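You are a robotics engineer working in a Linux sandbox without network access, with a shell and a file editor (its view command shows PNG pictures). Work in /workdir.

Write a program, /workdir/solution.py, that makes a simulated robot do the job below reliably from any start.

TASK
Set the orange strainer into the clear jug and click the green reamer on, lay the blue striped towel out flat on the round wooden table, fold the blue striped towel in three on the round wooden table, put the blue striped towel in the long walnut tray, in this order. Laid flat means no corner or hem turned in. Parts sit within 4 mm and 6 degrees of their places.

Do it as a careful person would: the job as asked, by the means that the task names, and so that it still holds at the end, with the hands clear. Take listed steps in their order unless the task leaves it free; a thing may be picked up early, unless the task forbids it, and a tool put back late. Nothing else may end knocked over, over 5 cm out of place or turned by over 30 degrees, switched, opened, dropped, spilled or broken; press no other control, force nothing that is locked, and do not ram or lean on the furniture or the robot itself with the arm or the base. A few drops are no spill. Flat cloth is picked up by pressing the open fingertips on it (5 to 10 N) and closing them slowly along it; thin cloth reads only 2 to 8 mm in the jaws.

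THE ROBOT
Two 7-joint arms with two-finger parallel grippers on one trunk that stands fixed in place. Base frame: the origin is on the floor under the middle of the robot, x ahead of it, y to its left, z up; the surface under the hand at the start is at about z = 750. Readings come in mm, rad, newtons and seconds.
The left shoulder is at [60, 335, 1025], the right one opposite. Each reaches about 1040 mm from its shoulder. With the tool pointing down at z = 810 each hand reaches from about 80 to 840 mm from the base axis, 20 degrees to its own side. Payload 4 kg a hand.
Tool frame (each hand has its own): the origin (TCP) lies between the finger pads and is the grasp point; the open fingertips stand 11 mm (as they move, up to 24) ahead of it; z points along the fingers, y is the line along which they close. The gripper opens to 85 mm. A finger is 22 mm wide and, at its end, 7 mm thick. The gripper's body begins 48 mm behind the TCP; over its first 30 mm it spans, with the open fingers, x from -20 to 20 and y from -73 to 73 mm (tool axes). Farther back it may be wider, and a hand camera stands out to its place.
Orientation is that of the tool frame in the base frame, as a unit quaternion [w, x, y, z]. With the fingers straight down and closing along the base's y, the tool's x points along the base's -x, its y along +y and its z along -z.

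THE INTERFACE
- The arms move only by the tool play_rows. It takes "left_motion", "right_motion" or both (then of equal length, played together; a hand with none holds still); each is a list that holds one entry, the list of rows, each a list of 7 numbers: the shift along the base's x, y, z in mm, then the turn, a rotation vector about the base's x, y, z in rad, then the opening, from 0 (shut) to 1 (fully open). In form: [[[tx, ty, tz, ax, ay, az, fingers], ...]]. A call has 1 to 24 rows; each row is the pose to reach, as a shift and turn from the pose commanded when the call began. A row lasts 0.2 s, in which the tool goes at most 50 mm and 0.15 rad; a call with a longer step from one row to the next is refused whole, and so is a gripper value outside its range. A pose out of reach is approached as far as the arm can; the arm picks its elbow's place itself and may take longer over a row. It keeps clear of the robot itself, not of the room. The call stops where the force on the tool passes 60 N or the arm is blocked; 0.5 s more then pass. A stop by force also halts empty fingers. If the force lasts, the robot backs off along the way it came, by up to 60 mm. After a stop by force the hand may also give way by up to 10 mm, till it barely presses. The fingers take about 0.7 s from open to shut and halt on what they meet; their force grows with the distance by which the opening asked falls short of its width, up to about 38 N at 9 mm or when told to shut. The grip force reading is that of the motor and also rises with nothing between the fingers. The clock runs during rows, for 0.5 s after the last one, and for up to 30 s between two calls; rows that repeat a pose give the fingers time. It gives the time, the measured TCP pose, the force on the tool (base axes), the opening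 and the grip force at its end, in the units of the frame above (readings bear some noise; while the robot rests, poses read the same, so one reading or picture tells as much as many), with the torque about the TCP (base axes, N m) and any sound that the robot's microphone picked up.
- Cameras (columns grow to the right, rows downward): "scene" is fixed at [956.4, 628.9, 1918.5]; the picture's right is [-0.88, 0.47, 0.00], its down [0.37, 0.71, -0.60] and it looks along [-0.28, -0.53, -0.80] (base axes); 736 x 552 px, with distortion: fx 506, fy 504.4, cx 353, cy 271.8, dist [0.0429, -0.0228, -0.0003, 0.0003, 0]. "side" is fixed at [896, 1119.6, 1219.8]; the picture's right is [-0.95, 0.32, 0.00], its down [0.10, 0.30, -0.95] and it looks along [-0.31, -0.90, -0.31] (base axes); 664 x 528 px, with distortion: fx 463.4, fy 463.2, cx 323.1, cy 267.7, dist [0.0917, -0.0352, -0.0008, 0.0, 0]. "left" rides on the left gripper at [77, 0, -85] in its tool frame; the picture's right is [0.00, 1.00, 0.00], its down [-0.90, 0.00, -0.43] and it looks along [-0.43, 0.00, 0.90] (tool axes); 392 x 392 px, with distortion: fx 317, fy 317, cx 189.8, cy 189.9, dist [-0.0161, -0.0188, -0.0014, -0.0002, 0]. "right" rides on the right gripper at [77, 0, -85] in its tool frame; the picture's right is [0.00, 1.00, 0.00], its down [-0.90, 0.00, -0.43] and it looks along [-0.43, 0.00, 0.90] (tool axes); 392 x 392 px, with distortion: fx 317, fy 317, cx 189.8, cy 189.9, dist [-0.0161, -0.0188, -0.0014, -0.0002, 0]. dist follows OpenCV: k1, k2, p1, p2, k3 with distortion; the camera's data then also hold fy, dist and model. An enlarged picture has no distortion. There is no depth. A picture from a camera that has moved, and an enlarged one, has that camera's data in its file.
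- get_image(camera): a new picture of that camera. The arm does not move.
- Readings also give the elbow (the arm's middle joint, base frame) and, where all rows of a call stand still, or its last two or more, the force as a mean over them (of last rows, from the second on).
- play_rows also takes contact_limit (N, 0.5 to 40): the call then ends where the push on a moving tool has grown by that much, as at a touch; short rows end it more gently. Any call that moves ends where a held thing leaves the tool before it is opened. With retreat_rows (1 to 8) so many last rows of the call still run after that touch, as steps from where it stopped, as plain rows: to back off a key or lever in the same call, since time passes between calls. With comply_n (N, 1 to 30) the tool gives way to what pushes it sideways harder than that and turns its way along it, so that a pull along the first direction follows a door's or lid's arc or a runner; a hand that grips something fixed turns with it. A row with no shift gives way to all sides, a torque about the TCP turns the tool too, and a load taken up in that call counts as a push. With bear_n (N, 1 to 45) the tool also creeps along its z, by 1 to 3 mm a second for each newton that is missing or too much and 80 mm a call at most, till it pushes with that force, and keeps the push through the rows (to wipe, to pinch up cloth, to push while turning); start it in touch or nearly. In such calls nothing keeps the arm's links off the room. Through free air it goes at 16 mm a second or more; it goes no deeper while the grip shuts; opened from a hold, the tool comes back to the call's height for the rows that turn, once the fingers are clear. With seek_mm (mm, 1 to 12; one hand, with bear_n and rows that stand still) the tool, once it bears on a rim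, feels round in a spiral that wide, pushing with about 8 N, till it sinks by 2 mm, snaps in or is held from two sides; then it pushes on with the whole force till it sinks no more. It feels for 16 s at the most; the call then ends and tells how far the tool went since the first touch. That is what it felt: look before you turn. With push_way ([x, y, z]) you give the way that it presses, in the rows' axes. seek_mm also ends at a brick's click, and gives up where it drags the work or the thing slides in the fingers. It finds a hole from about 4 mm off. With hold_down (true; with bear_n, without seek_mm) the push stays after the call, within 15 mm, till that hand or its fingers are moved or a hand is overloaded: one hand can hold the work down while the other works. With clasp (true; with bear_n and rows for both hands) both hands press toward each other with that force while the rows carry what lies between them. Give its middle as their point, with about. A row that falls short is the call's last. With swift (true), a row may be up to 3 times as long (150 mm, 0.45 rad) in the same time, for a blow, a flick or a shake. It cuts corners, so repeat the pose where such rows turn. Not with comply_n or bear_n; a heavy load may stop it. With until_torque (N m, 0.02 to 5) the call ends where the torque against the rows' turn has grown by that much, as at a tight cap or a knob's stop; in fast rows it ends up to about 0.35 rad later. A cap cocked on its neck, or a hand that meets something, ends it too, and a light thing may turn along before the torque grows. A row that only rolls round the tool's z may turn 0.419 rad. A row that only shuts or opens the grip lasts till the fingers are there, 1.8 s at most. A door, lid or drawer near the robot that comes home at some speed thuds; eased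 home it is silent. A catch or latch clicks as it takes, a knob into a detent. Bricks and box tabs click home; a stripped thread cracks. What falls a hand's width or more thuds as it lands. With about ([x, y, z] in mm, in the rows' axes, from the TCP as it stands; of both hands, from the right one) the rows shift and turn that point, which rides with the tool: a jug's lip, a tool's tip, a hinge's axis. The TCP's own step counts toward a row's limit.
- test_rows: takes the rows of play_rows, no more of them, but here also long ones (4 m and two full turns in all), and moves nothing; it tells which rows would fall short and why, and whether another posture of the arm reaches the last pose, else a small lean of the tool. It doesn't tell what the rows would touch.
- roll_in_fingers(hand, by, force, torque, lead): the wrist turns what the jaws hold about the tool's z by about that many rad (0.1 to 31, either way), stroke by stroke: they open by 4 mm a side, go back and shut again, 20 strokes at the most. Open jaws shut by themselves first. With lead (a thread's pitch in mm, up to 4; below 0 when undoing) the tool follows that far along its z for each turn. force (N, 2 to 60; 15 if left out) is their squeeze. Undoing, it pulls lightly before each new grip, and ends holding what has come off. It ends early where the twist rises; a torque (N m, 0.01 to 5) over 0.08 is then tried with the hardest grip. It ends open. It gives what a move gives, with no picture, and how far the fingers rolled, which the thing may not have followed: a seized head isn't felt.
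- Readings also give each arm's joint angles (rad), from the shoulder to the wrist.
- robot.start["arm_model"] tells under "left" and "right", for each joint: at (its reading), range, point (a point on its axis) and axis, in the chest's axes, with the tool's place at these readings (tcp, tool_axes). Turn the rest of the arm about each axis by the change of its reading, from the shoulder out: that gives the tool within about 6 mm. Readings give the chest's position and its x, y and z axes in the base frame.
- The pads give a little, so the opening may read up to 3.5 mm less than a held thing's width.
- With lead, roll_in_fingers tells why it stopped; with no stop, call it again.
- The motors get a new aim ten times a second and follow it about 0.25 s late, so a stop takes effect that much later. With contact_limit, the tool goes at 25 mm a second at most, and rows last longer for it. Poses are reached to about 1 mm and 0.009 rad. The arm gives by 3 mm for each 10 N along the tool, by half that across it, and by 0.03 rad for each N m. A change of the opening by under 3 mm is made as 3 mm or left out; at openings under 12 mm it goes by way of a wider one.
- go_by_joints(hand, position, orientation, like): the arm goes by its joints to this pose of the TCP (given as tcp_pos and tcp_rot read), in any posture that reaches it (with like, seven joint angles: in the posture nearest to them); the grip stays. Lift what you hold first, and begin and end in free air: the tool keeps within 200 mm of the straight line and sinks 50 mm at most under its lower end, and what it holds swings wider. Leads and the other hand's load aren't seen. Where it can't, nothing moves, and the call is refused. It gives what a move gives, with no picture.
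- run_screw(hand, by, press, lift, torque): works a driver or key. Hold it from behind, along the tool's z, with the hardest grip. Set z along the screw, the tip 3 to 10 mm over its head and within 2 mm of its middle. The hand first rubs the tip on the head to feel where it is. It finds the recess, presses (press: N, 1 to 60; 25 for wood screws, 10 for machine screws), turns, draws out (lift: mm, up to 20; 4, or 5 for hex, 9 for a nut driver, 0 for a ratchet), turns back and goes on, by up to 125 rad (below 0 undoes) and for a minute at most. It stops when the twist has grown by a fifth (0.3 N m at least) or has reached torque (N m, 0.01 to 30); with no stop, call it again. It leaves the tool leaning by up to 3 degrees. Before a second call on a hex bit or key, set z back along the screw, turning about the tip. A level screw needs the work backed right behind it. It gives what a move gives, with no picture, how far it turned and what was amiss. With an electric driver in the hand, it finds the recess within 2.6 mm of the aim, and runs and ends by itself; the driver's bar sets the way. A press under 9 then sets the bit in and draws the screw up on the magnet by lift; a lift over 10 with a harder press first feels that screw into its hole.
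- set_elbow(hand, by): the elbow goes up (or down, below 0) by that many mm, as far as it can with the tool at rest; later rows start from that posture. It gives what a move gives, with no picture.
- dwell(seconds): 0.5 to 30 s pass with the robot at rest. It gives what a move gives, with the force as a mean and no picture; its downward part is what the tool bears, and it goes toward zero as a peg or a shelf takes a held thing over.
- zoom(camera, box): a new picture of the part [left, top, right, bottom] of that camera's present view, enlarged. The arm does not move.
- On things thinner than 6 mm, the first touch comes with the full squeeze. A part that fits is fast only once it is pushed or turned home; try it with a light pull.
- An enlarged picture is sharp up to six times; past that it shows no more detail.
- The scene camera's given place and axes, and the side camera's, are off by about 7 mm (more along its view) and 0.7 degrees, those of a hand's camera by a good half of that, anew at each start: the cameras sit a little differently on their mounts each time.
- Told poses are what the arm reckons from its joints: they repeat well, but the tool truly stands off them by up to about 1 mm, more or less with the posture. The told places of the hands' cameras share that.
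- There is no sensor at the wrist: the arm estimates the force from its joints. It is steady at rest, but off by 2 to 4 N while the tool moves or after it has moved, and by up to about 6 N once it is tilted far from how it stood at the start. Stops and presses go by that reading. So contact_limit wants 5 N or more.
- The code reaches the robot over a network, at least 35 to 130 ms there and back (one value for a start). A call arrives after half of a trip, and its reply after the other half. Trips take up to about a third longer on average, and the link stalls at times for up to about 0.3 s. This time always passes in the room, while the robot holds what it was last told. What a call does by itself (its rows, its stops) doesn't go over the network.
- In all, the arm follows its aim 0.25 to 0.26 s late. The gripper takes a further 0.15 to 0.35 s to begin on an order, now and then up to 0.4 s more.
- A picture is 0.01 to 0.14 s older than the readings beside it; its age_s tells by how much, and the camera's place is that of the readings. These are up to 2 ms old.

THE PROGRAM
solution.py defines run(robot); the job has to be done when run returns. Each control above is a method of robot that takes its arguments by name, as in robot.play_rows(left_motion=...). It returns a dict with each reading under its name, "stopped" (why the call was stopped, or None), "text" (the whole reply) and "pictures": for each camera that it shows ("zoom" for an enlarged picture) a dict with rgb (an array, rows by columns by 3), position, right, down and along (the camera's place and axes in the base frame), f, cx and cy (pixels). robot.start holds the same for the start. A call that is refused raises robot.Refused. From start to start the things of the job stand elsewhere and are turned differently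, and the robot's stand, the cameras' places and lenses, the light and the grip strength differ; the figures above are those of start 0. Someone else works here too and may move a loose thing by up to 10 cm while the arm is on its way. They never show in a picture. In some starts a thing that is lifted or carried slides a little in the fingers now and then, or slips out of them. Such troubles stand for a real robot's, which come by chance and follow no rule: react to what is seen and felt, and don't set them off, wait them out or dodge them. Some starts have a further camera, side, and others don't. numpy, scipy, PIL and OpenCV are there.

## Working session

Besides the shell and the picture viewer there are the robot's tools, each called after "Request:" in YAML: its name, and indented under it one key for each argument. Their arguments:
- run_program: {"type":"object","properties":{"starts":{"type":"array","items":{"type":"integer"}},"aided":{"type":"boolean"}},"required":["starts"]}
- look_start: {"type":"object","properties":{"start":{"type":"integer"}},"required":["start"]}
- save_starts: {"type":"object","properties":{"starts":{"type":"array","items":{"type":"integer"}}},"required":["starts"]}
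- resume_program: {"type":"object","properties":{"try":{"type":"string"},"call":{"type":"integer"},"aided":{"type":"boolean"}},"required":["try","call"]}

Start 0 reads:
clock: 0.0
left_tcp_pos: [430.7, 161.6, 1069.6]
left_tcp_rot: [0.0, 0.0, 1.0, 0.0]
left_contact_force: [0.0, 0.0, 0.0]
left_torque: [0.0, 0.0, 0.0]
left_gripper_width: 85.1
left_gripper_force: 0.1
left_joint angles: [0.028, 0.278, -0.531, 1.499, 0.141, 1.405, 2.578]
left_elbow: [172.0, 332.9, 1430.0]
right_tcp_pos: [432.7, -154.5, 1095.6]
right_tcp_rot: [-0.001, 0.001, 1.0, 0.0]
right_contact_force: [0.0, 0.0, 0.0]
right_torque: [0.0, 0.0, 0.0]
right_gripper_width: 85.1
right_gripper_force: 0.1
right_joint angles: [-0.094, 0.319, -0.752, 1.403, 0.216, 1.503, 2.492]
right_elbow: [187.1, -349.1, 1426.0]
chest position: [-0.1, -0.0, 1024.8]
chest axes: [[1.0, -0.0002, 0.0], [0.0002, 1.0, 0.0], [0.0, 0.0, 1.0]]
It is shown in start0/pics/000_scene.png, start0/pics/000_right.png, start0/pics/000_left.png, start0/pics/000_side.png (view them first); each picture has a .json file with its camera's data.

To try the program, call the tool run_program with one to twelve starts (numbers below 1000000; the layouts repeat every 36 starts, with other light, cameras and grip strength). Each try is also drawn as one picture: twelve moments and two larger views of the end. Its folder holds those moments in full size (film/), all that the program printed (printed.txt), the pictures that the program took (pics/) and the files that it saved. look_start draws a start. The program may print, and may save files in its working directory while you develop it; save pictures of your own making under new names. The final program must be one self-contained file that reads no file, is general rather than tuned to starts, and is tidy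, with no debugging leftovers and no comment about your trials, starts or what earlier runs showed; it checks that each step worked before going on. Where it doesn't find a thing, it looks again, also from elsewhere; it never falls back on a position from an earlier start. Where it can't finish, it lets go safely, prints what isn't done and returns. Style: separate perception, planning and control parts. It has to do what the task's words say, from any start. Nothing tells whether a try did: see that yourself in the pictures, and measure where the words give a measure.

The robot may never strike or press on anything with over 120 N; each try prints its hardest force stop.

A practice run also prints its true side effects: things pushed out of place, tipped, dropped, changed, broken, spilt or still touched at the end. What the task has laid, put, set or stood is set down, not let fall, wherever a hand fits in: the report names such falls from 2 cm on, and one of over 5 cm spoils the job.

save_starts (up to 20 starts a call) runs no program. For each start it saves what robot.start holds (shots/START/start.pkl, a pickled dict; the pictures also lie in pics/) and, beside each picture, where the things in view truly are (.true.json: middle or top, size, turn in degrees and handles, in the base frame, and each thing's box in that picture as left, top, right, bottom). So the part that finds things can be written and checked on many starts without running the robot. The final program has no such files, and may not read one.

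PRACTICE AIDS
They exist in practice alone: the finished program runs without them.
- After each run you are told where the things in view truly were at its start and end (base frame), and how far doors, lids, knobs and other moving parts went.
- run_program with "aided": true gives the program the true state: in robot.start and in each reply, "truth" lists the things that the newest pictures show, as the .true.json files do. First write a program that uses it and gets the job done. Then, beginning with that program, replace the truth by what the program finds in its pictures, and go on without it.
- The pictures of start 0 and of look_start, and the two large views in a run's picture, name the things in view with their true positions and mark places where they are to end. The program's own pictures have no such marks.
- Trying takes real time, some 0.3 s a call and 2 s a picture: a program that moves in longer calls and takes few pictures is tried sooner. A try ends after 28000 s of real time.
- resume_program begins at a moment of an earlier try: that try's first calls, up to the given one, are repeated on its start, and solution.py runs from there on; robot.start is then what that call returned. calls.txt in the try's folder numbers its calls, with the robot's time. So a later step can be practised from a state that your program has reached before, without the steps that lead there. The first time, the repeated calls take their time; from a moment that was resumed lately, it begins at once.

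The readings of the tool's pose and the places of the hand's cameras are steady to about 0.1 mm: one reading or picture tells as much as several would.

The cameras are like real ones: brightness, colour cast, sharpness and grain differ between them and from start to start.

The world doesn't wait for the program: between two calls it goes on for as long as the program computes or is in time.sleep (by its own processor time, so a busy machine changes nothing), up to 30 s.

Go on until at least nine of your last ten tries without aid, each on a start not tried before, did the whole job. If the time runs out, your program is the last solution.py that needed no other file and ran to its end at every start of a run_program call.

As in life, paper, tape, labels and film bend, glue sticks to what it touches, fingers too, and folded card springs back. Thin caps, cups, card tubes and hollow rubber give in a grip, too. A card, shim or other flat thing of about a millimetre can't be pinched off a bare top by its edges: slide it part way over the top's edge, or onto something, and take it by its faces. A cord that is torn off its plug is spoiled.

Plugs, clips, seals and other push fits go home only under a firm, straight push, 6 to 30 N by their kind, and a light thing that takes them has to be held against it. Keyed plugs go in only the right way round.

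```bash
cd /workdir; ls -laR . | head -50; nproc; free -g; python3 -c "import sys, numpy, scipy, cv2, PIL; print(sys.version, numpy.__version__, scipy.__version__, cv2.__version__)"; for f in start0/pics/*.json; do echo $f; cat $f; echo; done
```

```text
.:
total 16
drwxr-xr-x  4 agent agent 4096 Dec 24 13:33 .
drwxr-xr-x 22 root  root  4096 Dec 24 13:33 ..
drwxr-xr-x  2 agent agent 4096 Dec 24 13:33 pics
drwxr-xr-x  3 agent agent 4096 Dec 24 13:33 start0

./pics:
total 8
drwxr-xr-x 2 agent agent 4096 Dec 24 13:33 .
drwxr-xr-x 4 agent agent 4096 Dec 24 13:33 ..

./start0:
total 12
drwxr-xr-x 3 agent agent 4096 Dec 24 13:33 .
drwxr-xr-x 4 agent agent 4096 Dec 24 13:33 ..
drwxr-xr-x 2 agent agent 4096 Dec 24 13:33 pics

./start0/pics:
total 1596
drwxr-xr-x 2 agent agent   4096 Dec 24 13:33 .
drwxr-xr-x 3 agent agent   4096 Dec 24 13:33 ..
-rw-r--r-- 1 agent agent    275 Jan  1  1970 000_left.json
-rw-r--r-- 1 agent agent 223565 Jan  1  1970 000_left.png
-rw-r--r-- 1 agent agent    277 Jan  1  1970 000_right.json
-rw-r--r-- 1 agent agent 217453 Jan  1  1970 000_right.png
-rw-r--r-- 1 agent agent    273 Jan  1  1970 000_scene.json
-rw-r--r-- 1 agent agent 613324 Jan  1  1970 000_scene.png
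-rw-r--r-- 1 agent agent    270 Jan  1  1970 000_side.json
-rw-r--r-- 1 agent agent 547849 Jan  1  1970 000_side.png
2
               total        used        free      shared  buff/cache   available
Mem:               3           0           3           0           0           3
Swap:              0           0           0
3.13.15 (main, Aug  5 2026, 12:25:43) [GCC 15.3.0] 2.3.5 1.16.1 4.12.0
start0/pics/000_left.json
{"position": [353.4, 161.6, 1153.8], "right": [0.0005, 1.0, -0.0008], "down": [0.9027, -0.0002, 0.4303], "along": [0.4303, -0.001, -0.9027], "f": 317.0, "cx": 189.8, "cy": 189.9, "fy": 317.0, "dist": [-0.0161, -0.0188, -0.0014, -0.0002, 0], "model": "radial", "age_s": 0.036}
start0/pics/000_right.json
{"position": [355.8, -154.3, 1180.5], "right": [0.0022, 1.0, -0.0009], "down": [0.9031, -0.0016, 0.4296], "along": [0.4296, -0.0018, -0.9031], "f": 317.0, "cx": 189.8, "cy": 189.9, "fy": 317.0, "dist": [-0.0161, -0.0188, -0.0014, -0.0002, 0], "model": "radial", "age_s": 0.042}
start0/pics/000_scene.json
{"position": [956.4, 628.9, 1918.5], "right": [-0.884, 0.4675, 0.0], "down": [0.3733, 0.706, -0.6019], "along": [-0.2814, -0.5321, -0.7986], "f": 506.0, "cx": 353.0, "cy": 271.8, "fy": 504.4, "dist": [0.0429, -0.0228, -0.0003, 0.0003, 0], "model": "radial", "age_s": 0.051}
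start0/pics/000_side.json
{"position": [896.0, 1119.6, 1219.8], "right": [-0.9461, 0.3239, 0.0], "down": [0.102, 0.298, -0.9491], "along": [-0.3074, -0.898, -0.3149], "f": 463.4, "cx": 323.1, "cy": 267.7, "fy": 463.2, "dist": [0.0917, -0.0352, -0.0008, 0.0, 0], "model": "radial", "age_s": 0.044}
```

View /workdir/start0/pics/000_scene.png

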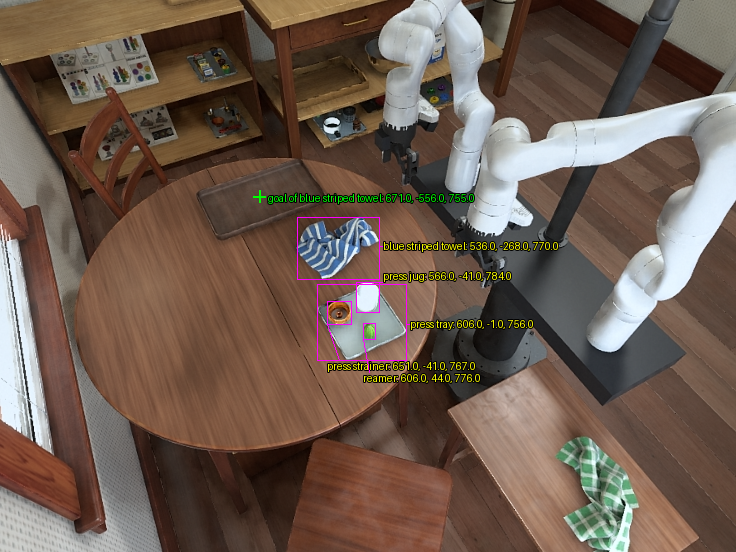

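View /workdir/start0/pics/000_side.png

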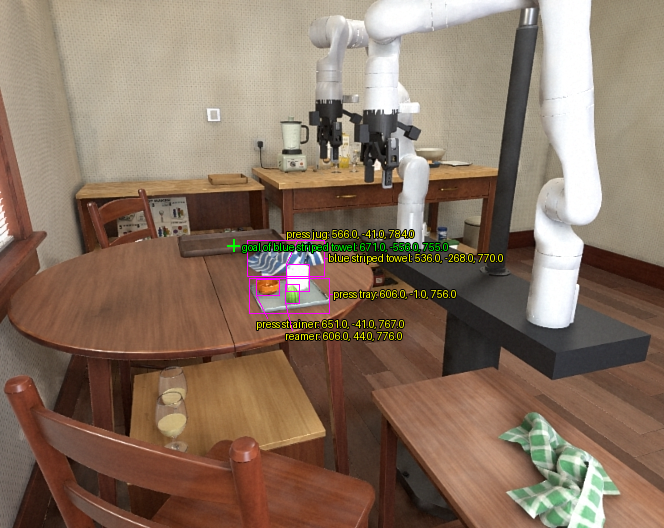

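View /workdir/start0/pics/000_left.png

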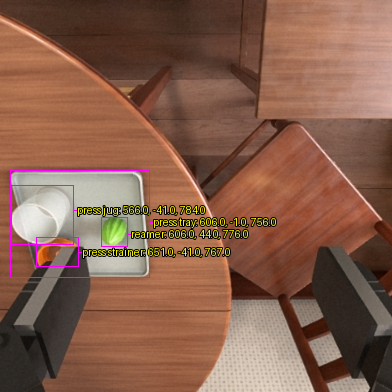

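View /workdir/start0/pics/000_right.png

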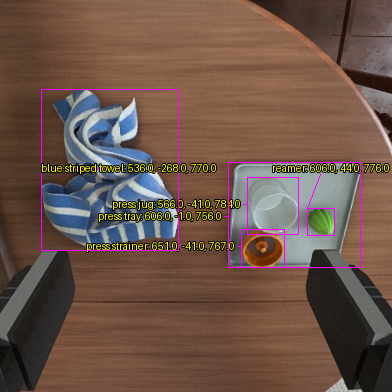

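Request:
save_starts:
  starts: [0,1,2,3,4,5,6,7,8,9,10,11,12,13,14,15,16,17,18,19]

```text
shots/0: start.pkl, pics/000_scene.true.json, pics/000_right.true.json, pics/000_left.true.json, pics/000_side.true.json
shots/1: start.pkl, pics/000_scene.true.json, pics/000_right.true.json, pics/000_left.true.json, pics/000_side.true.json
shots/2: start.pkl, pics/000_scene.true.json, pics/000_right.true.json, pics/000_left.true.json, pics/000_side.true.json
shots/3: start.pkl, pics/000_scene.true.json, pics/000_right.true.json, pics/000_left.true.json, pics/000_side.true.json
shots/4: start.pkl, pics/000_scene.true.json, pics/000_right.true.json, pics/000_left.true.json, pics/000_side.true.json
shots/5: start.pkl, pics/000_scene.true.json, pics/000_right.true.json, pics/000_left.true.json, pics/000_side.true.json
shots/6: start.pkl, pics/000_scene.true.json, pics/000_right.true.json, pics/000_left.true.json, pics/000_side.true.json
shots/7: start.pkl, pics/000_scene.true.json, pics/000_right.true.json, pics/000_left.true.json, pics/000_side.true.json
shots/8: start.pkl, pics/000_scene.true.json, pics/000_right.true.json, pics/000_left.true.json, pics/000_side.true.json
shots/9: start.pkl, pics/000_scene.true.json, pics/000_right.true.json, pics/000_left.true.json, pics/000_side.true.json
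shots/10: start.pkl, pics/000_scene.true.json, pics/000_right.true.json, pics/000_left.true.json, pics/000_side.true.json
shots/11: start.pkl, pics/000_scene.true.json, pics/000_right.true.json, pics/000_left.true.json, pics/000_side.true.json
shots/12: start.pkl, pics/000_scene.true.json, pics/000_right.true.json, pics/000_left.true.json, pics/000_side.true.json
shots/13: start.pkl, pics/000_scene.true.json, pics/000_right.true.json, pics/000_left.true.json, pics/000_side.true.json
shots/14: start.pkl, pics/000_scene.true.json, pics/000_right.true.json, pics/000_left.true.json, pics/000_side.true.json
shots/15: start.pkl, pics/000_scene.true.json, pics/000_right.true.json, pics/000_left.true.json, pics/000_side.true.json
shots/16: start.pkl, pics/000_scene.true.json, pics/000_right.true.json, pics/000_left.true.json, pics/000_side.true.json
shots/17: start.pkl, pics/000_scene.true.json, pics/000_right.true.json, pics/000_left.true.json, pics/000_side.true.json
shots/18: start.pkl, pics/000_scene.true.json, pics/000_right.true.json, pics/000_left.true.json, pics/000_side.true.json
shots/19: start.pkl, pics/000_scene.true.json, pics/000_right.true.json, pics/000_left.true.json, pics/000_side.true.json
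```

```bash
cd /workdir; ls -R shots/0 shots/1; for f in shots/0/pics/*.true.json; do echo $f; cat $f; echo; done; python3 -c "
import pickle
d=pickle.load(open('shots/0/start.pkl','rb'))
for k,v in d.items():
    if k=='pictures':
        for c,p in v.items(): print(c,{a:(b if a!='rgb' else b.shape) for a,b in p.items()})
    else: print(k, v)
"
```

```text
shots/0:
pics
start.pkl

shots/0/pics:
000_left.json
000_left.png
000_left.true.json
000_right.json
000_right.png
000_right.true.json
000_scene.json
000_scene.png
000_scene.true.json
000_side.json
000_side.png
000_side.true.json

shots/1:
pics
start.pkl

shots/1/pics:
000_left.json
000_left.png
000_left.true.json
000_right.json
000_right.png
000_right.true.json
000_scene.json
000_scene.png
000_scene.true.json
000_side.json
000_side.png
000_side.true.json
shots/0/pics/000_left.true.json
{"time_s": 0.0, "things": [{"name": "press jug", "centre": [566.0, -41.0, 784.0], "size": [60.0, 58.0, 60.0], "yaw": -90.0, "tilt": 0, "foot_top_z": [754.0, 814.0], "box": [11, 185, 73, 244]}, {"name": "press strainer", "centre": [651.0, -41.0, 767.0], "size": [63.0, 63.0, 26.0], "yaw": -90.0, "tilt": 0, "foot_top_z": [754.0, 780.0], "box": [36, 237, 78, 266]}, {"name": "reamer", "centre": [606.0, 44.0, 776.0], "size": [34.0, 34.0, 44.0], "yaw": -90.0, "tilt": 0, "foot_top_z": [754.0, 798.0], "box": [101, 217, 127, 246]}, {"name": "blue striped towel", "centre": [536.0, -268.0, 770.0], "corners": [[658.0, -308.0, 760.0], [638.0, -177.0, 751.0], [426.0, -225.0, 756.0], [435.0, -333.0, 753.0]], "top_z": 817.0, "own_corners": [[426.0, -225.0, 756.0], [435.0, -333.0, 753.0], [564.0, -295.0, 780.0], [633.0, -205.0, 751.0]], "lies_open": 0.24}, {"name": "round wooden table", "top": [783.0, -281.0, 750.0], "size": [960.0, 960.0], "yaw": -90.0},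 {"name": "long walnut tray inside", "top": [671.0, -556.0, 755.0], "size": [210.0, 360.0], "yaw": -90.0}, {"name": "press tray", "centre": [606.0, -1.0, 756.0], "size": [180.0, 180.0, 12.0], "yaw": -90.0, "tilt": 0, "foot_top_z": [750.0, 762.0], "box": [10, 170, 149, 277]}]}
shots/0/pics/000_right.true.json
{"time_s": 0.0, "things": [{"name": "press jug", "centre": [566.0, -41.0, 784.0], "size": [60.0, 58.0, 60.0], "yaw": -90.0, "tilt": 0, "foot_top_z": [754.0, 814.0], "box": [247, 177, 298, 234]}, {"name": "press strainer", "centre": [651.0, -41.0, 767.0], "size": [63.0, 63.0, 26.0], "yaw": -90.0, "tilt": 0, "foot_top_z": [754.0, 780.0], "box": [241, 229, 284, 267]}, {"name": "reamer", "centre": [606.0, 44.0, 776.0], "size": [34.0, 34.0, 44.0], "yaw": -90.0, "tilt": 0, "foot_top_z": [754.0, 798.0], "box": [307, 208, 334, 235]}, {"name": "blue striped towel", "centre": [536.0, -268.0, 770.0], "corners": [[658.0, -308.0, 760.0], [638.0, -177.0, 751.0], [426.0, -225.0, 756.0], [435.0, -333.0, 753.0]], "top_z": 817.0, "own_corners": [[426.0, -225.0, 756.0], [435.0, -333.0, 753.0], [564.0, -295.0, 780.0], [633.0, -205.0, 751.0]], "lies_open": 0.24, "box": [41, 89, 178, 250]}, {"name": "round wooden table", "top": [783.0, -281.0, 750.0], "size": [960.0, 960.0], "yaw": -90.0}, {"name": "long walnut tray inside", "top": [671.0, -556.0, 755.0], "size": [210.0, 360.0], "yaw": -90.0}, {"name": "press tray", "centre": [606.0, -1.0, 756.0], "size": [180.0, 180.0, 12.0], "yaw": -90.0, "tilt": 0, "foot_top_z": [750.0, 762.0], "box": [228, 162, 360, 267]}]}
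shots/0/pics/000_scene.true.json
{"time_s": 0.0, "things": [{"name": "press jug", "centre": [566.0, -41.0, 784.0], "size": [60.0, 58.0, 60.0], "yaw": -90.0, "tilt": 0, "foot_top_z": [754.0, 814.0], "box": [356, 282, 379, 312]}, {"name": "press strainer", "centre": [651.0, -41.0, 767.0], "size": [63.0, 63.0, 26.0], "yaw": -90.0, "tilt": 0, "foot_top_z": [754.0, 780.0], "box": [327, 301, 351, 324]}, {"name": "reamer", "centre": [606.0, 44.0, 776.0], "size": [34.0, 34.0, 44.0], "yaw": -90.0, "tilt": 0, "foot_top_z": [754.0, 798.0], "box": [363, 323, 375, 339]}, {"name": "blue striped towel", "centre": [536.0, -268.0, 770.0], "corners": [[658.0, -308.0, 760.0], [638.0, -177.0, 751.0], [426.0, -225.0, 756.0], [435.0, -333.0, 753.0]], "top_z": 817.0, "own_corners": [[426.0, -225.0, 756.0], [435.0, -333.0, 753.0], [564.0, -295.0, 780.0], [633.0, -205.0, 751.0]], "lies_open": 0.24, "box": [297, 217, 379, 279]}, {"name": "round wooden table", "top": [783.0, -281.0, 750.0], "size": [960.0, 960.0], "yaw": -90.0}, {"name": "long walnut tray inside", "top": [671.0, -556.0, 755.0], "size": [210.0, 360.0], "yaw": -90.0}, {"name": "press tray", "centre": [606.0, -1.0, 756.0], "size": [180.0, 180.0, 12.0], "yaw": -90.0, "tilt": 0, "foot_top_z": [750.0, 762.0], "box": [317, 284, 406, 360]}]}
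shots/0/pics/000_side.true.json
{"time_s": 0.0, "things": [{"name": "press jug", "centre": [566.0, -41.0, 784.0], "size": [60.0, 58.0, 60.0], "yaw": -90.0, "tilt": 0, "foot_top_z": [754.0, 814.0], "box": [286, 264, 309, 291]}, {"name": "press strainer", "centre": [651.0, -41.0, 767.0], "size": [63.0, 63.0, 26.0], "yaw": -90.0, "tilt": 0, "foot_top_z": [754.0, 780.0], "box": [256, 279, 279, 295]}, {"name": "reamer", "centre": [606.0, 44.0, 776.0], "size": [34.0, 34.0, 44.0], "yaw": -90.0, "tilt": 0, "foot_top_z": [754.0, 798.0], "box": [285, 284, 299, 303]}, {"name": "blue striped towel", "centre": [536.0, -268.0, 770.0], "corners": [[658.0, -308.0, 760.0], [638.0, -177.0, 751.0], [426.0, -225.0, 756.0], [435.0, -333.0, 753.0]], "top_z": 817.0, "own_corners": [[426.0, -225.0, 756.0], [435.0, -333.0, 753.0], [564.0, -295.0, 780.0], [633.0, -205.0, 751.0]], "lies_open": 0.24, "box": [247, 240, 324, 276]}, {"name": "round wooden table", "top": [783.0, -281.0, 750.0], "size": [960.0, 960.0], "yaw": -90.0}, {"name": "long walnut tray inside", "top": [671.0, -556.0, 755.0], "size": [210.0, 360.0], "yaw": -90.0}, {"name": "press tray", "centre": [606.0, -1.0, 756.0], "size": [180.0, 180.0, 12.0], "yaw": -90.0, "tilt": 0, "foot_top_z": [750.0, 762.0], "box": [249, 278, 329, 313]}]}
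stopped None
text clock: 0.0
left_tcp_pos: [430.7, 161.6, 1069.6]
left_tcp_rot: [0.0, 0.0, 1.0, 0.0]
left_contact_force: [0.0, 0.0, 0.0]
left_torque: [0.0, 0.0, 0.0]
left_gripper_width: 85.1
left_gripper_force: 0.1
left_joint angles: [0.028, 0.278, -0.531, 1.499, 0.141, 1.405, 2.578]
left_elbow: [172.0, 332.9, 1430.0]
right_tcp_pos: [432.7, -154.5, 1095.6]
right_tcp_rot: [-0.001, 0.001, 1.0, 0.0]
right_contact_force: [0.0, 0.0, 0.0]
right_torque: [0.0, 0.0, 0.0]
right_gripper_width: 85.1
right_gripper_force: 0.1
right_joint angles: [-0.094, 0.319, -0.752, 1.403, 0.216, 1.503, 2.492]
right_elbow: [187.1, -349.1, 1426.0]
chest position: [-0.1, -0.0, 1024.8]
chest axes: [[1.0, -0.0002, 0.0], [0.0002, 1.0, 0.0], [0.0, 0.0, 1.0]]
clock 0.0
left_tcp_pos [430.7, 161.6, 1069.6]
left_tcp_rot [0.0, 0.0, 1.0, 0.0]
left_contact_force [0.0, 0.0, 0.0]
left_torque [0.0, 0.0, 0.0]
left_gripper_width 85.1
left_gripper_force 0.1
left_joint angles [0.028, 0.278, -0.531, 1.499, 0.141, 1.405, 2.578]
left_elbow [172.0, 332.9, 1430.0]
right_tcp_pos [432.7, -154.5, 1095.6]
right_tcp_rot [-0.001, 0.001, 1.0, 0.0]
right_contact_force [0.0, 0.0, 0.0]
right_torque [0.0, 0.0, 0.0]
right_gripper_width 85.1
right_gripper_force 0.1
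right_joint angles [-0.094, 0.319, -0.752, 1.403, 0.216, 1.503, 2.492]
right_elbow [187.1, -349.1, 1426.0]
chest position [-0.1, -0.0, 1024.8]
chest axes [[1.0, -0.0002, 0.0], [0.0002, 1.0, 0.0], [0.0, 0.0, 1.0]]
scene {'position': array([ 956.4,  628.9, 1918.5]), 'right': array([-0.884 ,  0.4675,  0.    ]), 'down': array([ 0.3733,  0.706 , -0.6019]), 'along': array([-0.2814, -0.5321, -0.7986]), 'f': 506.0, 'cx': 353.0, 'cy': 271.8, 'fy': 504.4, 'dist': array([ 0.0429, -0.0228, -0.0003,  0.0003,  0.    ]), 'model': 'radial', 'age_s': 0.051, 'rgb': (552, 736, 3)}
right {'position': array([ 355.8, -154.3, 1180.5]), 'right': array([ 2.2e-03,  1.0e+00, -9.0e-04]), 'down': array([ 0.9031, -0.0016,  0.4296]), 'along': array([ 0.4296, -0.0018, -0.9031]), 'f': 317.0, 'cx': 189.8, 'cy': 189.9, 'fy': 317.0, 'dist': array([-0.0161, -0.0188, -0.0014, -0.0002,  0.    ]), 'model': 'radial', 'age_s': 0.042, 'rgb': (392, 392, 3)}
left {'position': array([ 353.4,  161.6, 1153.8]), 'right': array([ 5.e-04,  1.e+00, -8.e-04]), 'down': array([ 9.027e-01, -2.000e-04,  4.303e-01]), 'along': array([ 0.4303, -0.001 , -0.9027]), 'f': 317.0, 'cx': 189.8, 'cy': 189.9, 'fy': 317.0, 'dist': array([-0.0161, -0.0188, -0.0014, -0.0002,  0.    ]), 'model': 'radial', 'age_s': 0.036, 'rgb': (392, 392, 3)}
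side {'position': array([ 896. , 1119.6, 1219.8]), 'right': array([-0.9461,  0.3239,  0.    ]), 'down': array([ 0.102 ,  0.298 , -0.9491]), 'along': array([-0.3074, -0.898 , -0.3149]), 'f': 463.4, 'cx': 323.1, 'cy': 267.7, 'fy': 463.2, 'dist': array([ 0.0917, -0.0352, -0.0008,  0.    ,  0.    ]), 'model': 'radial', 'age_s': 0.044, 'rgb': (528, 664, 3)}
arm_model {'left': {'at': [0.02723, 0.27716, -0.53041, 1.49854, 0.14102, 1.40447, 2.57715], 'range': [[-3.05433, 3.05433], [-2.19911, 2.19911], [-3.05433, 3.05433], [0.03491, 2.53073], [-3.05433, 3.05433], [-2.04204, 2.04204], [-3.05433, 3.05433]], 'point': [[60.0, 330.0, -128.4], [60.1, 335.4, 0.0], [117.9, 340.2, 202.4], [172.1, 333.2, 405.6], [342.5, 217.8, 371.9], [430.7, 161.8, 354.3], [430.6, 161.7, 186.8]], 'axis': [[0.0, 0.0, -1.0], [0.0273, 0.9996, 0.0], [0.2735, -0.0075, 0.9619], [0.51, 0.849, -0.1384], [0.8332, -0.5275, -0.166], [0.535, 0.8449, 0.0002], [-0.0002, 0.0004, -1.0]], 'slides': [False, False, False, False, False, False, False], 'tcp': [430.5, 161.8, 44.8], 'tool_axes': [[-1.0, 0.0001, 0.0002], [0.0001, 1.0, 0.0004], [-0.0002, 0.0004, -1.0]]}, 'right': {'at': [-0.09372, 0.32009, -0.75276, 1.40394, 0.2166, 1.50308, 2.49163], 'range': [[-3.05433, 3.05433], [-2.19911, 2.19911], [-3.05433, 3.05433], [0.03491, 2.53073], [-3.05433, 3.05433], [-2.04204, 2.04204], [-3.05433, 3.05433]], 'point': [[60.0, -330.0, -128.4], [59.5, -335.4, 0.0], [124.8, -347.9, 199.7], [187.0, -349.1, 400.8], [349.1, -218.5, 387.8], [433.3, -154.6, 380.5], [432.9, -154.4, 213.0]], 'axis': [[0.0, 0.0, 1.0], [0.0936, 0.9956, 0.0], [-0.3133, 0.0295, -0.9492], [-0.5777, 0.7874, 0.2151], [-0.7953, -0.6023, 0.0688], [-0.6037, 0.7972, 0.0008], [0.0014, 0.0, 1.0]], 'slides': [False, False, False, False, False, False, False], 'tcp': [432.7,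 -154.4, 71.0], 'tool_axes': [[-1.0, 0.0017, 0.0014], [0.0017, 1.0, 0.0], [-0.0014, 0.0, -1.0]]}}
```

Request:
save_starts:
  starts: [20,21,22,23,24,25,26,27,28,29,30,31,32,33,34,35]

```text
shots/20: start.pkl, pics/000_scene.true.json, pics/000_right.true.json, pics/000_left.true.json, pics/000_side.true.json
shots/21: start.pkl, pics/000_scene.true.json, pics/000_right.true.json, pics/000_left.true.json, pics/000_side.true.json
shots/22: start.pkl, pics/000_scene.true.json, pics/000_right.true.json, pics/000_left.true.json, pics/000_side.true.json
shots/23: start.pkl, pics/000_scene.true.json, pics/000_right.true.json, pics/000_left.true.json, pics/000_side.true.json
shots/24: start.pkl, pics/000_scene.true.json, pics/000_right.true.json, pics/000_left.true.json, pics/000_side.true.json
shots/25: start.pkl, pics/000_scene.true.json, pics/000_right.true.json, pics/000_left.true.json, pics/000_side.true.json
shots/26: start.pkl, pics/000_scene.true.json, pics/000_right.true.json, pics/000_left.true.json, pics/000_side.true.json
shots/27: start.pkl, pics/000_scene.true.json, pics/000_right.true.json, pics/000_left.true.json, pics/000_side.true.json
shots/28: start.pkl, pics/000_scene.true.json, pics/000_right.true.json, pics/000_left.true.json, pics/000_side.true.json
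shots/29: start.pkl, pics/000_scene.true.json, pics/000_right.true.json, pics/000_left.true.json, pics/000_side.true.json
shots/30: start.pkl, pics/000_scene.true.json, pics/000_right.true.json, pics/000_left.true.json, pics/000_side.true.json
shots/31: start.pkl, pics/000_scene.true.json, pics/000_right.true.json, pics/000_left.true.json, pics/000_side.true.json
shots/32: start.pkl, pics/000_scene.true.json, pics/000_right.true.json, pics/000_left.true.json, pics/000_side.true.json
shots/33: start.pkl, pics/000_scene.true.json, pics/000_right.true.json, pics/000_left.true.json, pics/000_side.true.json
shots/34: start.pkl, pics/000_scene.true.json, pics/000_right.true.json, pics/000_left.true.json, pics/000_side.true.json
shots/35: start.pkl, pics/000_scene.true.json, pics/000_right.true.json, pics/000_left.true.json, pics/000_side.true.json
```

```bash
cd /workdir; mkdir -p tools view; cat > tools/summ.py <<'E'
import json,pickle,glob,numpy as np
for s in range(36):
    d=pickle.load(open(f'shots/{s}/start.pkl','rb'))
    T={}
    for f in glob.glob(f'shots/{s}/pics/*.true.json'):
        for t in json.load(open(f))['things']: T[t['name']]=t
    def c(n):
        t=T.get(n)
        if t is None: return 'none'
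        p=t.get('centre',t.get('top')); return '(%d,%d,%d|%s)'%(*p,int(t.get('yaw',0)))
    print(s,'table',c('round wooden table'),'tray',c('long walnut tray inside'),'ptray',c('press tray'),'jug',c('press jug'),'str',c('press strainer'),'ream',c('reamer'),'towel',c('blue striped towel'),T['blue striped towel']['lies_open'],T['blue striped towel']['top_z'], [k for k in T if k not in ('round wooden table','long walnut tray inside','press tray','press jug','press strainer','reamer','blue striped towel')], list(d['pictures']))
print()
for s in range(36):
    d=pickle.load(open(f'shots/{s}/start.pkl','rb'))
    T={}
    for f in glob.glob(f'shots/{s}/pics/*.true.json'):
        for t in json.load(open(f))['things']: T[t['name']]=t
    print(s,[T[k]['size'] for k in T if 'size' in T[k]], d['left_tcp_pos'],d['right_tcp_pos'],d['pictures']['scene']['position'],d['pictures']['scene']['f'],d['pictures']['scene']['rgb'].shape,d['pictures']['left']['f'],d['pictures']['left']['rgb'].shape, d['chest position'])
E
python3 tools/summ.py
python3 - <<'E'
import pickle,numpy as np,cv2
for k in range(3):
    ims=[]
    for s in range(12*k,12*k+12):
        d=pickle.load(open(f'/workdir/shots/{s}/start.pkl','rb'))
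        im=cv2.resize(d['pictures']['scene']['rgb'],(490,368),interpolation=cv2.INTER_AREA)
        cv2.putText(im,str(s),(5,25),0,0.8,(255,255,0),2)
        ims.append(im)
    m=np.vstack([np.hstack(ims[i*4:i*4+4]) for i in range(3)])
    cv2.imwrite(f'/workdir/view/scene_{k}.png',m[...,::-1])
E
```

```text
0 table (783,-281,750|-90) tray (671,-556,755|-90) ptray (606,-1,756|-90) jug (566,-41,784|-90) str (651,-41,767|-90) ream (606,44,776|-90) towel (536,-268,770|0) 0.24 817.0 [] ['scene', 'right', 'left', 'side']
1 table (733,-181,750|-90) tray (621,-456,755|-90) ptray (556,99,756|-90) jug (516,59,784|-90) str (601,59,767|-90) ream (556,144,776|-90) towel (486,-168,770|0) 0.24 817.0 ['long walnut tray'] ['scene', 'right', 'left', 'side']
2 table (833,-281,750|-90) tray (721,-556,755|-90) ptray (656,-1,756|-90) jug (616,-41,784|-90) str (701,-41,767|-90) ream (656,44,776|-90) towel (586,-268,770|0) 0.24 817.0 [] ['scene', 'right', 'left', 'side']
3 table (833,-331,750|-90) tray (721,-606,755|-90) ptray (656,-51,756|-90) jug (616,-91,784|-90) str (701,-91,767|-90) ream (656,-6,776|-90) towel (586,-318,770|0) 0.24 817.0 [] ['scene', 'right', 'left', 'side']
4 table (883,-231,750|-90) tray (771,-506,755|-90) ptray (706,49,756|-90) jug (666,9,784|-90) str (751,9,767|-90) ream (706,94,776|-90) towel (636,-218,770|0) 0.24 817.0 [] ['scene', 'right', 'left', 'side']
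5 table (833,-331,750|-90) tray (721,-606,755|-90) ptray none jug (616,-91,784|-90) str (701,-91,767|-90) ream (656,-6,776|-90) towel (586,-318,770|0) 0.24 817.0 [] ['scene', 'right', 'left', 'side']
6 table (833,-181,750|-90) tray (721,-456,755|-90) ptray (656,99,756|-90) jug (616,59,784|-90) str (701,59,767|-90) ream (656,144,776|-90) towel (586,-168,770|0) 0.24 817.0 [] ['scene', 'right', 'left', 'side']
7 table (783,-231,750|-90) tray (671,-506,755|-90) ptray (606,49,756|-90) jug (566,9,784|-90) str (651,9,767|-90) ream (606,94,776|-90) towel (536,-218,770|0) 0.24 817.0 [] ['scene', 'right', 'left', 'side']
8 table (833,-281,750|-90) tray (721,-556,755|-90) ptray (656,-1,756|-90) jug (616,-41,784|-90) str (701,-41,767|-90) ream (656,44,776|-90) towel (586,-268,770|0) 0.24 817.0 [] ['scene', 'right', 'left', 'side']
9 table (833,-331,750|-90) tray (721,-606,755|-90) ptray (656,-51,756|-90) jug (616,-91,784|-90) str (701,-91,767|-90) ream (656,-6,776|-90) towel (586,-318,770|0) 0.24 817.0 [] ['scene', 'right', 'left', 'side']
10 table (833,-281,750|-90) tray (721,-556,755|-90) ptray none jug (616,-41,784|-90) str (701,-41,767|-90) ream (656,44,776|-90) towel (586,-268,770|0) 0.24 817.0 [] ['scene', 'right', 'left', 'side']
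11 table (833,-281,750|-90) tray (721,-556,755|-90) ptray (656,-1,756|-90) jug (616,-41,784|-90) str (701,-41,767|-90) ream (656,44,776|-90) towel (586,-268,770|0) 0.24 817.0 [] ['scene', 'right', 'left', 'side']
12 table (833,-381,750|-90) tray (721,-656,755|-90) ptray (656,-101,756|-90) jug (616,-141,784|-90) str (701,-141,767|-90) ream (656,-56,776|-90) towel (586,-368,770|0) 0.24 817.0 [] ['scene', 'right', 'left', 'side']
13 table (883,-231,750|-90) tray (771,-506,755|-90) ptray none jug (666,9,784|-90) str (751,9,767|-90) ream (706,94,776|-90) towel (636,-218,770|0) 0.24 817.0 [] ['scene', 'right', 'left', 'side']
14 table (883,-231,750|-90) tray (771,-506,755|-90) ptray none jug (666,9,784|-90) str (751,9,767|-90) ream (706,94,776|-90) towel (636,-218,770|0) 0.24 817.0 [] ['scene', 'right', 'left', 'side']
15 table (833,-281,750|-90) tray (721,-556,755|-90) ptray none jug (616,-41,784|-90) str (701,-41,767|-90) ream (656,44,776|-90) towel (586,-268,770|0) 0.24 817.0 [] ['scene', 'right', 'left', 'side']
16 table (833,-381,750|-90) tray (721,-656,755|-90) ptray (656,-101,756|-90) jug (616,-141,784|-90) str (701,-141,767|-90) ream (656,-56,776|-90) towel (586,-368,770|0) 0.24 817.0 [] ['scene', 'right', 'left', 'side']
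17 table (833,-281,750|-90) tray (721,-556,755|-90) ptray none jug (616,-41,784|-90) str (701,-41,767|-90) ream (656,44,776|-90) towel (586,-268,770|0) 0.24 817.0 [] ['scene', 'right', 'left', 'side']
18 table (833,-331,750|-90) tray (721,-606,755|-90) ptray (656,-51,756|-90) jug (616,-91,784|-90) str (701,-91,767|-90) ream (656,-6,776|-90) towel (586,-318,770|0) 0.24 817.0 [] ['scene', 'right', 'left', 'side']
19 table (783,-281,750|-90) tray (671,-556,755|-90) ptray (606,-1,756|-90) jug (566,-41,784|-90) str (651,-41,767|-90) ream (606,44,776|-90) towel (536,-268,770|0) 0.24 817.0 [] ['scene', 'right', 'left', 'side']
20 table (833,-231,750|-90) tray (721,-506,755|-90) ptray (656,49,756|-90) jug (616,9,784|-90) str (701,9,767|-90) ream (656,94,776|-90) towel (586,-218,770|0) 0.24 817.0 [] ['scene', 'right', 'left', 'side']
21 table (833,-231,750|-90) tray (721,-506,755|-90) ptray (656,49,756|-90) jug (616,9,784|-90) str (701,9,767|-90) ream (656,94,776|-90) towel (586,-218,770|0) 0.24 817.0 [] ['scene', 'right', 'left', 'side']
22 table (833,-331,750|-90) tray (721,-606,755|-90) ptray (656,-51,756|-90) jug (616,-91,784|-90) str (701,-91,767|-90) ream (656,-6,776|-90) towel (586,-318,770|0) 0.24 817.0 [] ['scene', 'right', 'left', 'side']
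23 table (833,-281,750|-90) tray (721,-556,755|-90) ptray (656,-1,756|-90) jug (616,-41,784|-90) str (701,-41,767|-90) ream (656,44,776|-90) towel (586,-268,770|0) 0.24 817.0 [] ['scene', 'right', 'left', 'side']
24 table (883,-181,750|-90) tray (771,-456,755|-90) ptray (706,99,756|-90) jug (666,59,784|-90) str (751,59,767|-90) ream (706,144,776|-90) towel (636,-168,770|0) 0.24 817.0 [] ['scene', 'right', 'left', 'side']
25 table (833,-281,750|-90) tray (721,-556,755|-90) ptray (656,-1,756|-90) jug (616,-41,784|-90) str (701,-41,767|-90) ream (656,44,776|-90) towel (586,-268,770|0) 0.24 817.0 [] ['scene', 'right', 'left', 'side']
26 table (833,-281,750|-90) tray (721,-556,755|-90) ptray (656,-1,756|-90) jug (616,-41,784|-90) str (701,-41,767|-90) ream (656,44,776|-90) towel (586,-268,770|0) 0.24 817.0 [] ['scene', 'right', 'left', 'side']
27 table (883,-231,750|-90) tray (771,-506,755|-90) ptray (706,49,756|-90) jug (666,9,784|-90) str (751,9,767|-90) ream (706,94,776|-90) towel (636,-218,770|0) 0.24 817.0 [] ['scene', 'right', 'left', 'side']
28 table (833,-231,750|-90) tray (721,-506,755|-90) ptray (656,49,756|-90) jug (616,9,784|-90) str (701,9,767|-90) ream (656,94,776|-90) towel (586,-218,770|0) 0.24 817.0 [] ['scene', 'right', 'left', 'side']
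29 table (733,-231,750|-90) tray (621,-506,755|-90) ptray (556,49,756|-90) jug (516,9,784|-90) str (601,9,767|-90) ream (556,94,776|-90) towel (486,-218,770|0) 0.24 817.0 ['long walnut tray'] ['scene', 'right', 'left', 'side']
30 table (833,-281,750|-90) tray (721,-556,755|-90) ptray (656,-1,756|-90) jug (616,-41,784|-90) str (701,-41,767|-90) ream (656,44,776|-90) towel (586,-268,770|0) 0.24 817.0 [] ['scene', 'right', 'left', 'side']
31 table (833,-281,750|-90) tray (721,-556,755|-90) ptray none jug (616,-41,784|-90) str (701,-41,767|-90) ream (656,44,776|-90) towel (586,-268,770|0) 0.24 817.0 [] ['scene', 'right', 'left', 'side']
32 table (783,-281,750|-90) tray (671,-556,755|-90) ptray (606,-1,756|-90) jug (566,-41,784|-90) str (651,-41,767|-90) ream (606,44,776|-90) towel (536,-268,770|0) 0.24 817.0 [] ['scene', 'right', 'left', 'side']
33 table (833,-281,750|-90) tray (721,-556,755|-90) ptray (656,-1,756|-90) jug (616,-41,784|-90) str (701,-41,767|-90) ream (656,44,776|-90) towel (586,-268,770|0) 0.24 817.0 [] ['scene', 'right', 'left', 'side']
34 table (833,-331,750|-90) tray (721,-606,755|-90) ptray (656,-51,756|-90) jug (616,-91,784|-90) str (701,-91,767|-90) ream (656,-6,776|-90) towel (586,-318,770|0) 0.24 817.0 [] ['scene', 'right', 'left', 'side']
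35 table (833,-381,750|-90) tray (721,-656,755|-90) ptray (656,-101,756|-90) jug (616,-141,784|-90) str (701,-141,767|-90) ream (656,-56,776|-90) towel (586,-368,770|0) 0.24 817.0 [] ['scene', 'right', 'left', 'side']

0 [[60.0, 58.0, 60.0], [63.0, 63.0, 26.0], [34.0, 34.0, 44.0], [960.0, 960.0], [210.0, 360.0], [180.0, 180.0, 12.0]] [430.7, 161.6, 1069.6] [432.7, -154.5, 1095.6] [ 956.4  628.9 1918.5] 506.0 (552, 736, 3) 317.0 (392, 392, 3) [-0.1, -0.0, 1024.8]
1 [[60.0, 58.0, 60.0], [63.0, 63.0, 26.0], [34.0, 34.0, 44.0], [960.0, 960.0], [210.0, 360.0], [180.0, 180.0, 12.0], [220.0, 370.0, 25.0]] [441.1, 317.5, 1088.6] [530.7, -116.0, 1023.8] [ 1162.4 -1127.8  2011.9] 543.9 (552, 736, 3) 317.0 (392, 392, 3) [-0.0, -0.0, 1024.8]
2 [[60.0, 58.0, 60.0], [63.0, 63.0, 26.0], [34.0, 34.0, 44.0], [960.0, 960.0], [210.0, 360.0], [180.0, 180.0, 12.0]] [432.1, 156.7, 1102.8] [438.0, -140.0, 1055.1] [  801.6 -1252.4  1556.9] 551.3 (552, 736, 3) 317.0 (392, 392, 3) [-0.1, 0.2, 1024.9]
3 [[60.0, 58.0, 60.0], [63.0, 63.0, 26.0], [34.0, 34.0, 44.0], [960.0, 960.0], [210.0, 360.0], [180.0, 180.0, 12.0]] [441.8, 128.0, 1047.5] [478.6, -258.2, 1024.0] [1049.7  820.1 1670.8] 503.7 (552, 736, 3) 317.0 (392, 392, 3) [-0.1, 0.1, 1024.6]
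4 [[60.0, 58.0, 60.0], [63.0, 63.0, 26.0], [34.0, 34.0, 44.0], [960.0, 960.0], [210.0, 360.0], [180.0, 180.0, 12.0]] [501.7, 208.8, 1019.9] [433.5, -153.2, 1063.0] [ 644.3 -975.5 1830.4] 533.9 (552, 736, 3) 317.0 (392, 392, 3) [-0.1, -0.1, 1024.8]
5 [[60.0, 58.0, 60.0], [63.0, 63.0, 26.0], [34.0, 34.0, 44.0], [960.0, 960.0], [210.0, 360.0]] [440.3, 131.6, 1109.2] [457.3, -294.3, 1088.6] [ 1054.5 -1765.9  2162.9] 750.2 (552, 736, 3) 317.0 (392, 392, 3) [-0.2, -0.1, 1024.9]
6 [[60.0, 58.0, 60.0], [63.0, 63.0, 26.0], [34.0, 34.0, 44.0], [960.0, 960.0], [210.0, 360.0], [180.0, 180.0, 12.0]] [464.5, 350.1, 1095.6] [453.7, -72.2, 1082.3] [ 1099.1 -1392.3  1759.1] 651.3 (552, 736, 3) 317.0 (392, 392, 3) [0.1, 0.1, 1024.9]
7 [[60.0, 58.0, 60.0], [63.0, 63.0, 26.0], [34.0, 34.0, 44.0], [960.0, 960.0], [210.0, 360.0], [180.0, 180.0, 12.0]] [469.1, 274.1, 1024.9] [513.2, -177.2, 1030.8] [  536.5 -1177.5  1583.6] 523.6 (552, 736, 3) 317.0 (392, 392, 3) [0.0, 0.1, 1024.8]
8 [[60.0, 58.0, 60.0], [63.0, 63.0, 26.0], [34.0, 34.0, 44.0], [960.0, 960.0], [210.0, 360.0], [180.0, 180.0, 12.0]] [433.9, 151.2, 1052.5] [406.2, -215.5, 1117.0] [  891.4 -1473.2  1856.6] 749.1 (552, 736, 3) 317.0 (392, 392, 3) [0.1, 0.1, 1024.8]
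9 [[60.0, 58.0, 60.0], [63.0, 63.0, 26.0], [34.0, 34.0, 44.0], [960.0, 960.0], [210.0, 360.0], [180.0, 180.0, 12.0]] [428.2, 167.7, 1061.1] [498.7, -215.6, 1018.7] [1055.2  861.  2137.8] 655.5 (552, 736, 3) 317.0 (392, 392, 3) [0.1, 0.0, 1024.8]
10 [[60.0, 58.0, 60.0], [63.0, 63.0, 26.0], [34.0, 34.0, 44.0], [960.0, 960.0], [210.0, 360.0]] [417.3, 193.0, 1081.7] [421.2, -185.3, 1107.4] [ 1133.7 -1152.4  1603.3] 441.6 (552, 736, 3) 317.0 (392, 392, 3) [-0.1, -0.1, 1024.8]
11 [[60.0, 58.0, 60.0], [63.0, 63.0, 26.0], [34.0, 34.0, 44.0], [960.0, 960.0], [210.0, 360.0], [180.0, 180.0, 12.0]] [413.8, 200.2, 1103.1] [490.4, -233.4, 1028.5] [  897.8 -1075.2  1777.7] 483.9 (552, 736, 3) 317.0 (392, 392, 3) [-0.0, 0.1, 1024.8]
12 [[60.0, 58.0, 60.0], [63.0, 63.0, 26.0], [34.0, 34.0, 44.0], [960.0, 960.0], [210.0, 360.0], [180.0, 180.0, 12.0]] [453.6, 75.6, 1115.9] [440.4, -319.5, 1068.6] [1134.3  718.9 1703.9] 490.2 (552, 736, 3) 317.0 (392, 392, 3) [-0.0, -0.1, 1024.9]
13 [[60.0, 58.0, 60.0], [63.0, 63.0, 26.0], [34.0, 34.0, 44.0], [960.0, 960.0], [210.0, 360.0]] [411.1, 205.4, 1089.5] [424.7, -176.6, 1079.2] [1201.1  818.4 1744.2] 504.8 (552, 736, 3) 317.0 (392, 392, 3) [-0.2, 0.0, 1024.7]
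14 [[60.0, 58.0, 60.0], [63.0, 63.0, 26.0], [34.0, 34.0, 44.0], [960.0, 960.0], [210.0, 360.0]] [416.7, 194.6, 1119.7] [421.9, -182.4, 1110.6] [1062.1  757.9 1866.8] 519.9 (552, 736, 3) 317.0 (392, 392, 3) [0.0, 0.0, 1024.8]
15 [[60.0, 58.0, 60.0], [63.0, 63.0, 26.0], [34.0, 34.0, 44.0], [960.0, 960.0], [210.0, 360.0]] [402.7, 221.3, 1099.5] [410.1, -208.1, 1104.8] [ 855.4 1014.2 1516.6] 546.7 (552, 736, 3) 317.0 (392, 392, 3) [-0.0, 0.1, 1024.9]
16 [[60.0, 58.0, 60.0], [63.0, 63.0, 26.0], [34.0, 34.0, 44.0], [960.0, 960.0], [210.0, 360.0], [180.0, 180.0, 12.0]] [538.0, 77.3, 1056.7] [483.4, -248.1, 1022.7] [ 971.7  495.8 1948.2] 498.9 (552, 736, 3) 317.0 (392, 392, 3) [0.0, -0.1, 1024.8]
17 [[60.0, 58.0, 60.0], [63.0, 63.0, 26.0], [34.0, 34.0, 44.0], [960.0, 960.0], [210.0, 360.0]] [412.3, 205.4, 1098.3] [417.9, -192.0, 1083.7] [  304.8 -1173.6  1547.6] 479.5 (552, 736, 3) 317.0 (392, 392, 3) [0.2, 0.1, 1024.8]
18 [[60.0, 58.0, 60.0], [63.0, 63.0, 26.0], [34.0, 34.0, 44.0], [960.0, 960.0], [210.0, 360.0], [180.0, 180.0, 12.0]] [506.8, 195.8, 1015.0] [416.8, -194.4, 1096.8] [  959.1 -1033.   1851.6] 437.0 (552, 736, 3) 317.0 (392, 392, 3) [0.1, -0.1, 1024.7]
19 [[60.0, 58.0, 60.0], [63.0, 63.0, 26.0], [34.0, 34.0, 44.0], [960.0, 960.0], [210.0, 360.0], [180.0, 180.0, 12.0]] [428.4, 167.5, 1106.3] [439.0, -135.6, 1059.8] [ 872.8  625.6 1943.2] 520.0 (552, 736, 3) 317.0 (392, 392, 3) [0.0, 0.1, 1024.8]
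20 [[60.0, 58.0, 60.0], [63.0, 63.0, 26.0], [34.0, 34.0, 44.0], [960.0, 960.0], [210.0, 360.0], [180.0, 180.0, 12.0]] [492.3, 231.1, 1051.2] [438.8, -138.0, 1106.6] [  481.7 -1126.3  1635.4] 506.1 (552, 736, 3) 317.0 (392, 392, 3) [0.0, -0.1, 1024.8]
21 [[60.0, 58.0, 60.0], [63.0, 63.0, 26.0], [34.0, 34.0, 44.0], [960.0, 960.0], [210.0, 360.0], [180.0, 180.0, 12.0]] [405.2, 216.9, 1092.7] [525.5, -139.0, 1020.7] [1270.4  643.7 1837.8] 493.5 (552, 736, 3) 317.0 (392, 392, 3) [-0.0, -0.0, 1024.7]
22 [[60.0, 58.0, 60.0], [63.0, 63.0, 26.0], [34.0, 34.0, 44.0], [960.0, 960.0], [210.0, 360.0], [180.0, 180.0, 12.0]] [519.3, 159.0, 1040.6] [482.8, -249.5, 1036.1] [1139.8  612.4 1846.6] 489.1 (552, 736, 3) 317.0 (392, 392, 3) [-0.1, 0.0, 1024.7]
23 [[60.0, 58.0, 60.0], [63.0, 63.0, 26.0], [34.0, 34.0, 44.0], [960.0, 960.0], [210.0, 360.0], [180.0, 180.0, 12.0]] [517.5, 166.1, 1028.0] [433.1, -154.1, 1108.1] [ 730.   811.  1802.8] 575.4 (552, 736, 3) 317.0 (392, 392, 3) [-0.0, -0.0, 1024.7]
24 [[60.0, 58.0, 60.0], [63.0, 63.0, 26.0], [34.0, 34.0, 44.0], [960.0, 960.0], [210.0, 360.0], [180.0, 180.0, 12.0]] [464.4, 280.6, 1066.1] [514.2, -177.1, 1018.4] [ 1036.6 -1087.7  1614.4] 496.9 (552, 736, 3) 317.0 (392, 392, 3) [0.0, 0.1, 1024.8]
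25 [[60.0, 58.0, 60.0], [63.0, 63.0, 26.0], [34.0, 34.0, 44.0], [960.0, 960.0], [210.0, 360.0], [180.0, 180.0, 12.0]] [435.5, 145.9, 1107.7] [503.3, -205.3, 1021.0] [ 525.3  819.4 1769.1] 511.2 (552, 736, 3) 317.0 (392, 392, 3) [-0.0, 0.1, 1024.8]
26 [[60.0, 58.0, 60.0], [63.0, 63.0, 26.0], [34.0, 34.0, 44.0], [960.0, 960.0], [210.0, 360.0], [180.0, 180.0, 12.0]] [434.4, 151.4, 1064.6] [479.2, -257.4, 1046.0] [  914.8 -1240.1  1554.6] 566.3 (552, 736, 3) 317.0 (392, 392, 3) [-0.2, -0.0, 1024.8]
27 [[60.0, 58.0, 60.0], [63.0, 63.0, 26.0], [34.0, 34.0, 44.0], [960.0, 960.0], [210.0, 360.0], [180.0, 180.0, 12.0]] [469.8, 272.6, 1027.3] [447.9, -104.4, 1102.2] [1097.9 1032.1 1506.6] 522.1 (552, 736, 3) 317.0 (392, 392, 3) [-0.1, 0.0, 1024.7]
28 [[60.0, 58.0, 60.0], [63.0, 63.0, 26.0], [34.0, 34.0, 44.0], [960.0, 960.0], [210.0, 360.0], [180.0, 180.0, 12.0]] [398.1, 229.9, 1111.6] [445.8, -112.8, 1074.3] [ 968.1  663.4 1946.5] 519.9 (552, 736, 3) 317.0 (392, 392, 3) [0.1, 0.0, 1024.7]
29 [[60.0, 58.0, 60.0], [63.0, 63.0, 26.0], [34.0, 34.0, 44.0], [960.0, 960.0], [210.0, 360.0], [180.0, 180.0, 12.0], [220.0, 370.0, 25.0]] [402.9, 222.1, 1105.8] [515.9, -169.6, 1017.7] [1148.4  882.9 1615.2] 500.0 (552, 736, 3) 317.0 (392, 392, 3) [-0.0, -0.1, 1024.6]
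30 [[60.0, 58.0, 60.0], [63.0, 63.0, 26.0], [34.0, 34.0, 44.0], [960.0, 960.0], [210.0, 360.0], [180.0, 180.0, 12.0]] [419.4, 186.8, 1102.6] [511.1, -183.7, 1014.6] [1105.   954.7 2088.6] 655.2 (552, 736, 3) 317.0 (392, 392, 3) [-0.1, 0.2, 1024.9]
31 [[60.0, 58.0, 60.0], [63.0, 63.0, 26.0], [34.0, 34.0, 44.0], [960.0, 960.0], [210.0, 360.0]] [416.2, 194.6, 1114.5] [419.0, -189.2, 1098.4] [1070.   621.6 1914. ] 502.1 (552, 736, 3) 317.0 (392, 392, 3) [-0.0, 0.1, 1024.8]
32 [[60.0, 58.0, 60.0], [63.0, 63.0, 26.0], [34.0, 34.0, 44.0], [960.0, 960.0], [210.0, 360.0], [180.0, 180.0, 12.0]] [426.7, 171.5, 1107.9] [501.8, -208.5, 1047.0] [ 1134.6 -1240.9  2037. ] 552.3 (552, 736, 3) 317.0 (392, 392, 3) [0.0, -0.1, 1024.8]
33 [[60.0, 58.0, 60.0], [63.0, 63.0, 26.0], [34.0, 34.0, 44.0], [960.0, 960.0], [210.0, 360.0], [180.0, 180.0, 12.0]] [415.2, 198.1, 1077.4] [499.3, -214.6, 1023.9] [ 769.   998.3 1552. ] 566.7 (552, 736, 3) 317.0 (392, 392, 3) [-0.0, 0.0, 1024.6]
34 [[60.0, 58.0, 60.0], [63.0, 63.0, 26.0], [34.0, 34.0, 44.0], [960.0, 960.0], [210.0, 360.0], [180.0, 180.0, 12.0]] [430.3, 162.2, 1086.4] [478.7, -257.4, 1023.4] [1193.9  875.3 2081.5] 632.8 (552, 736, 3) 317.0 (392, 392, 3) [-0.1, -0.2, 1024.8]
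35 [[60.0, 58.0, 60.0], [63.0, 63.0, 26.0], [34.0, 34.0, 44.0], [960.0, 960.0], [210.0, 360.0], [180.0, 180.0, 12.0]] [515.2, 171.0, 1029.9] [461.7, -286.5, 1016.5] [1133.9  649.5 1769.3] 486.1 (552, 736, 3) 317.0 (392, 392, 3) [0.0, 0.1, 1024.8]
```

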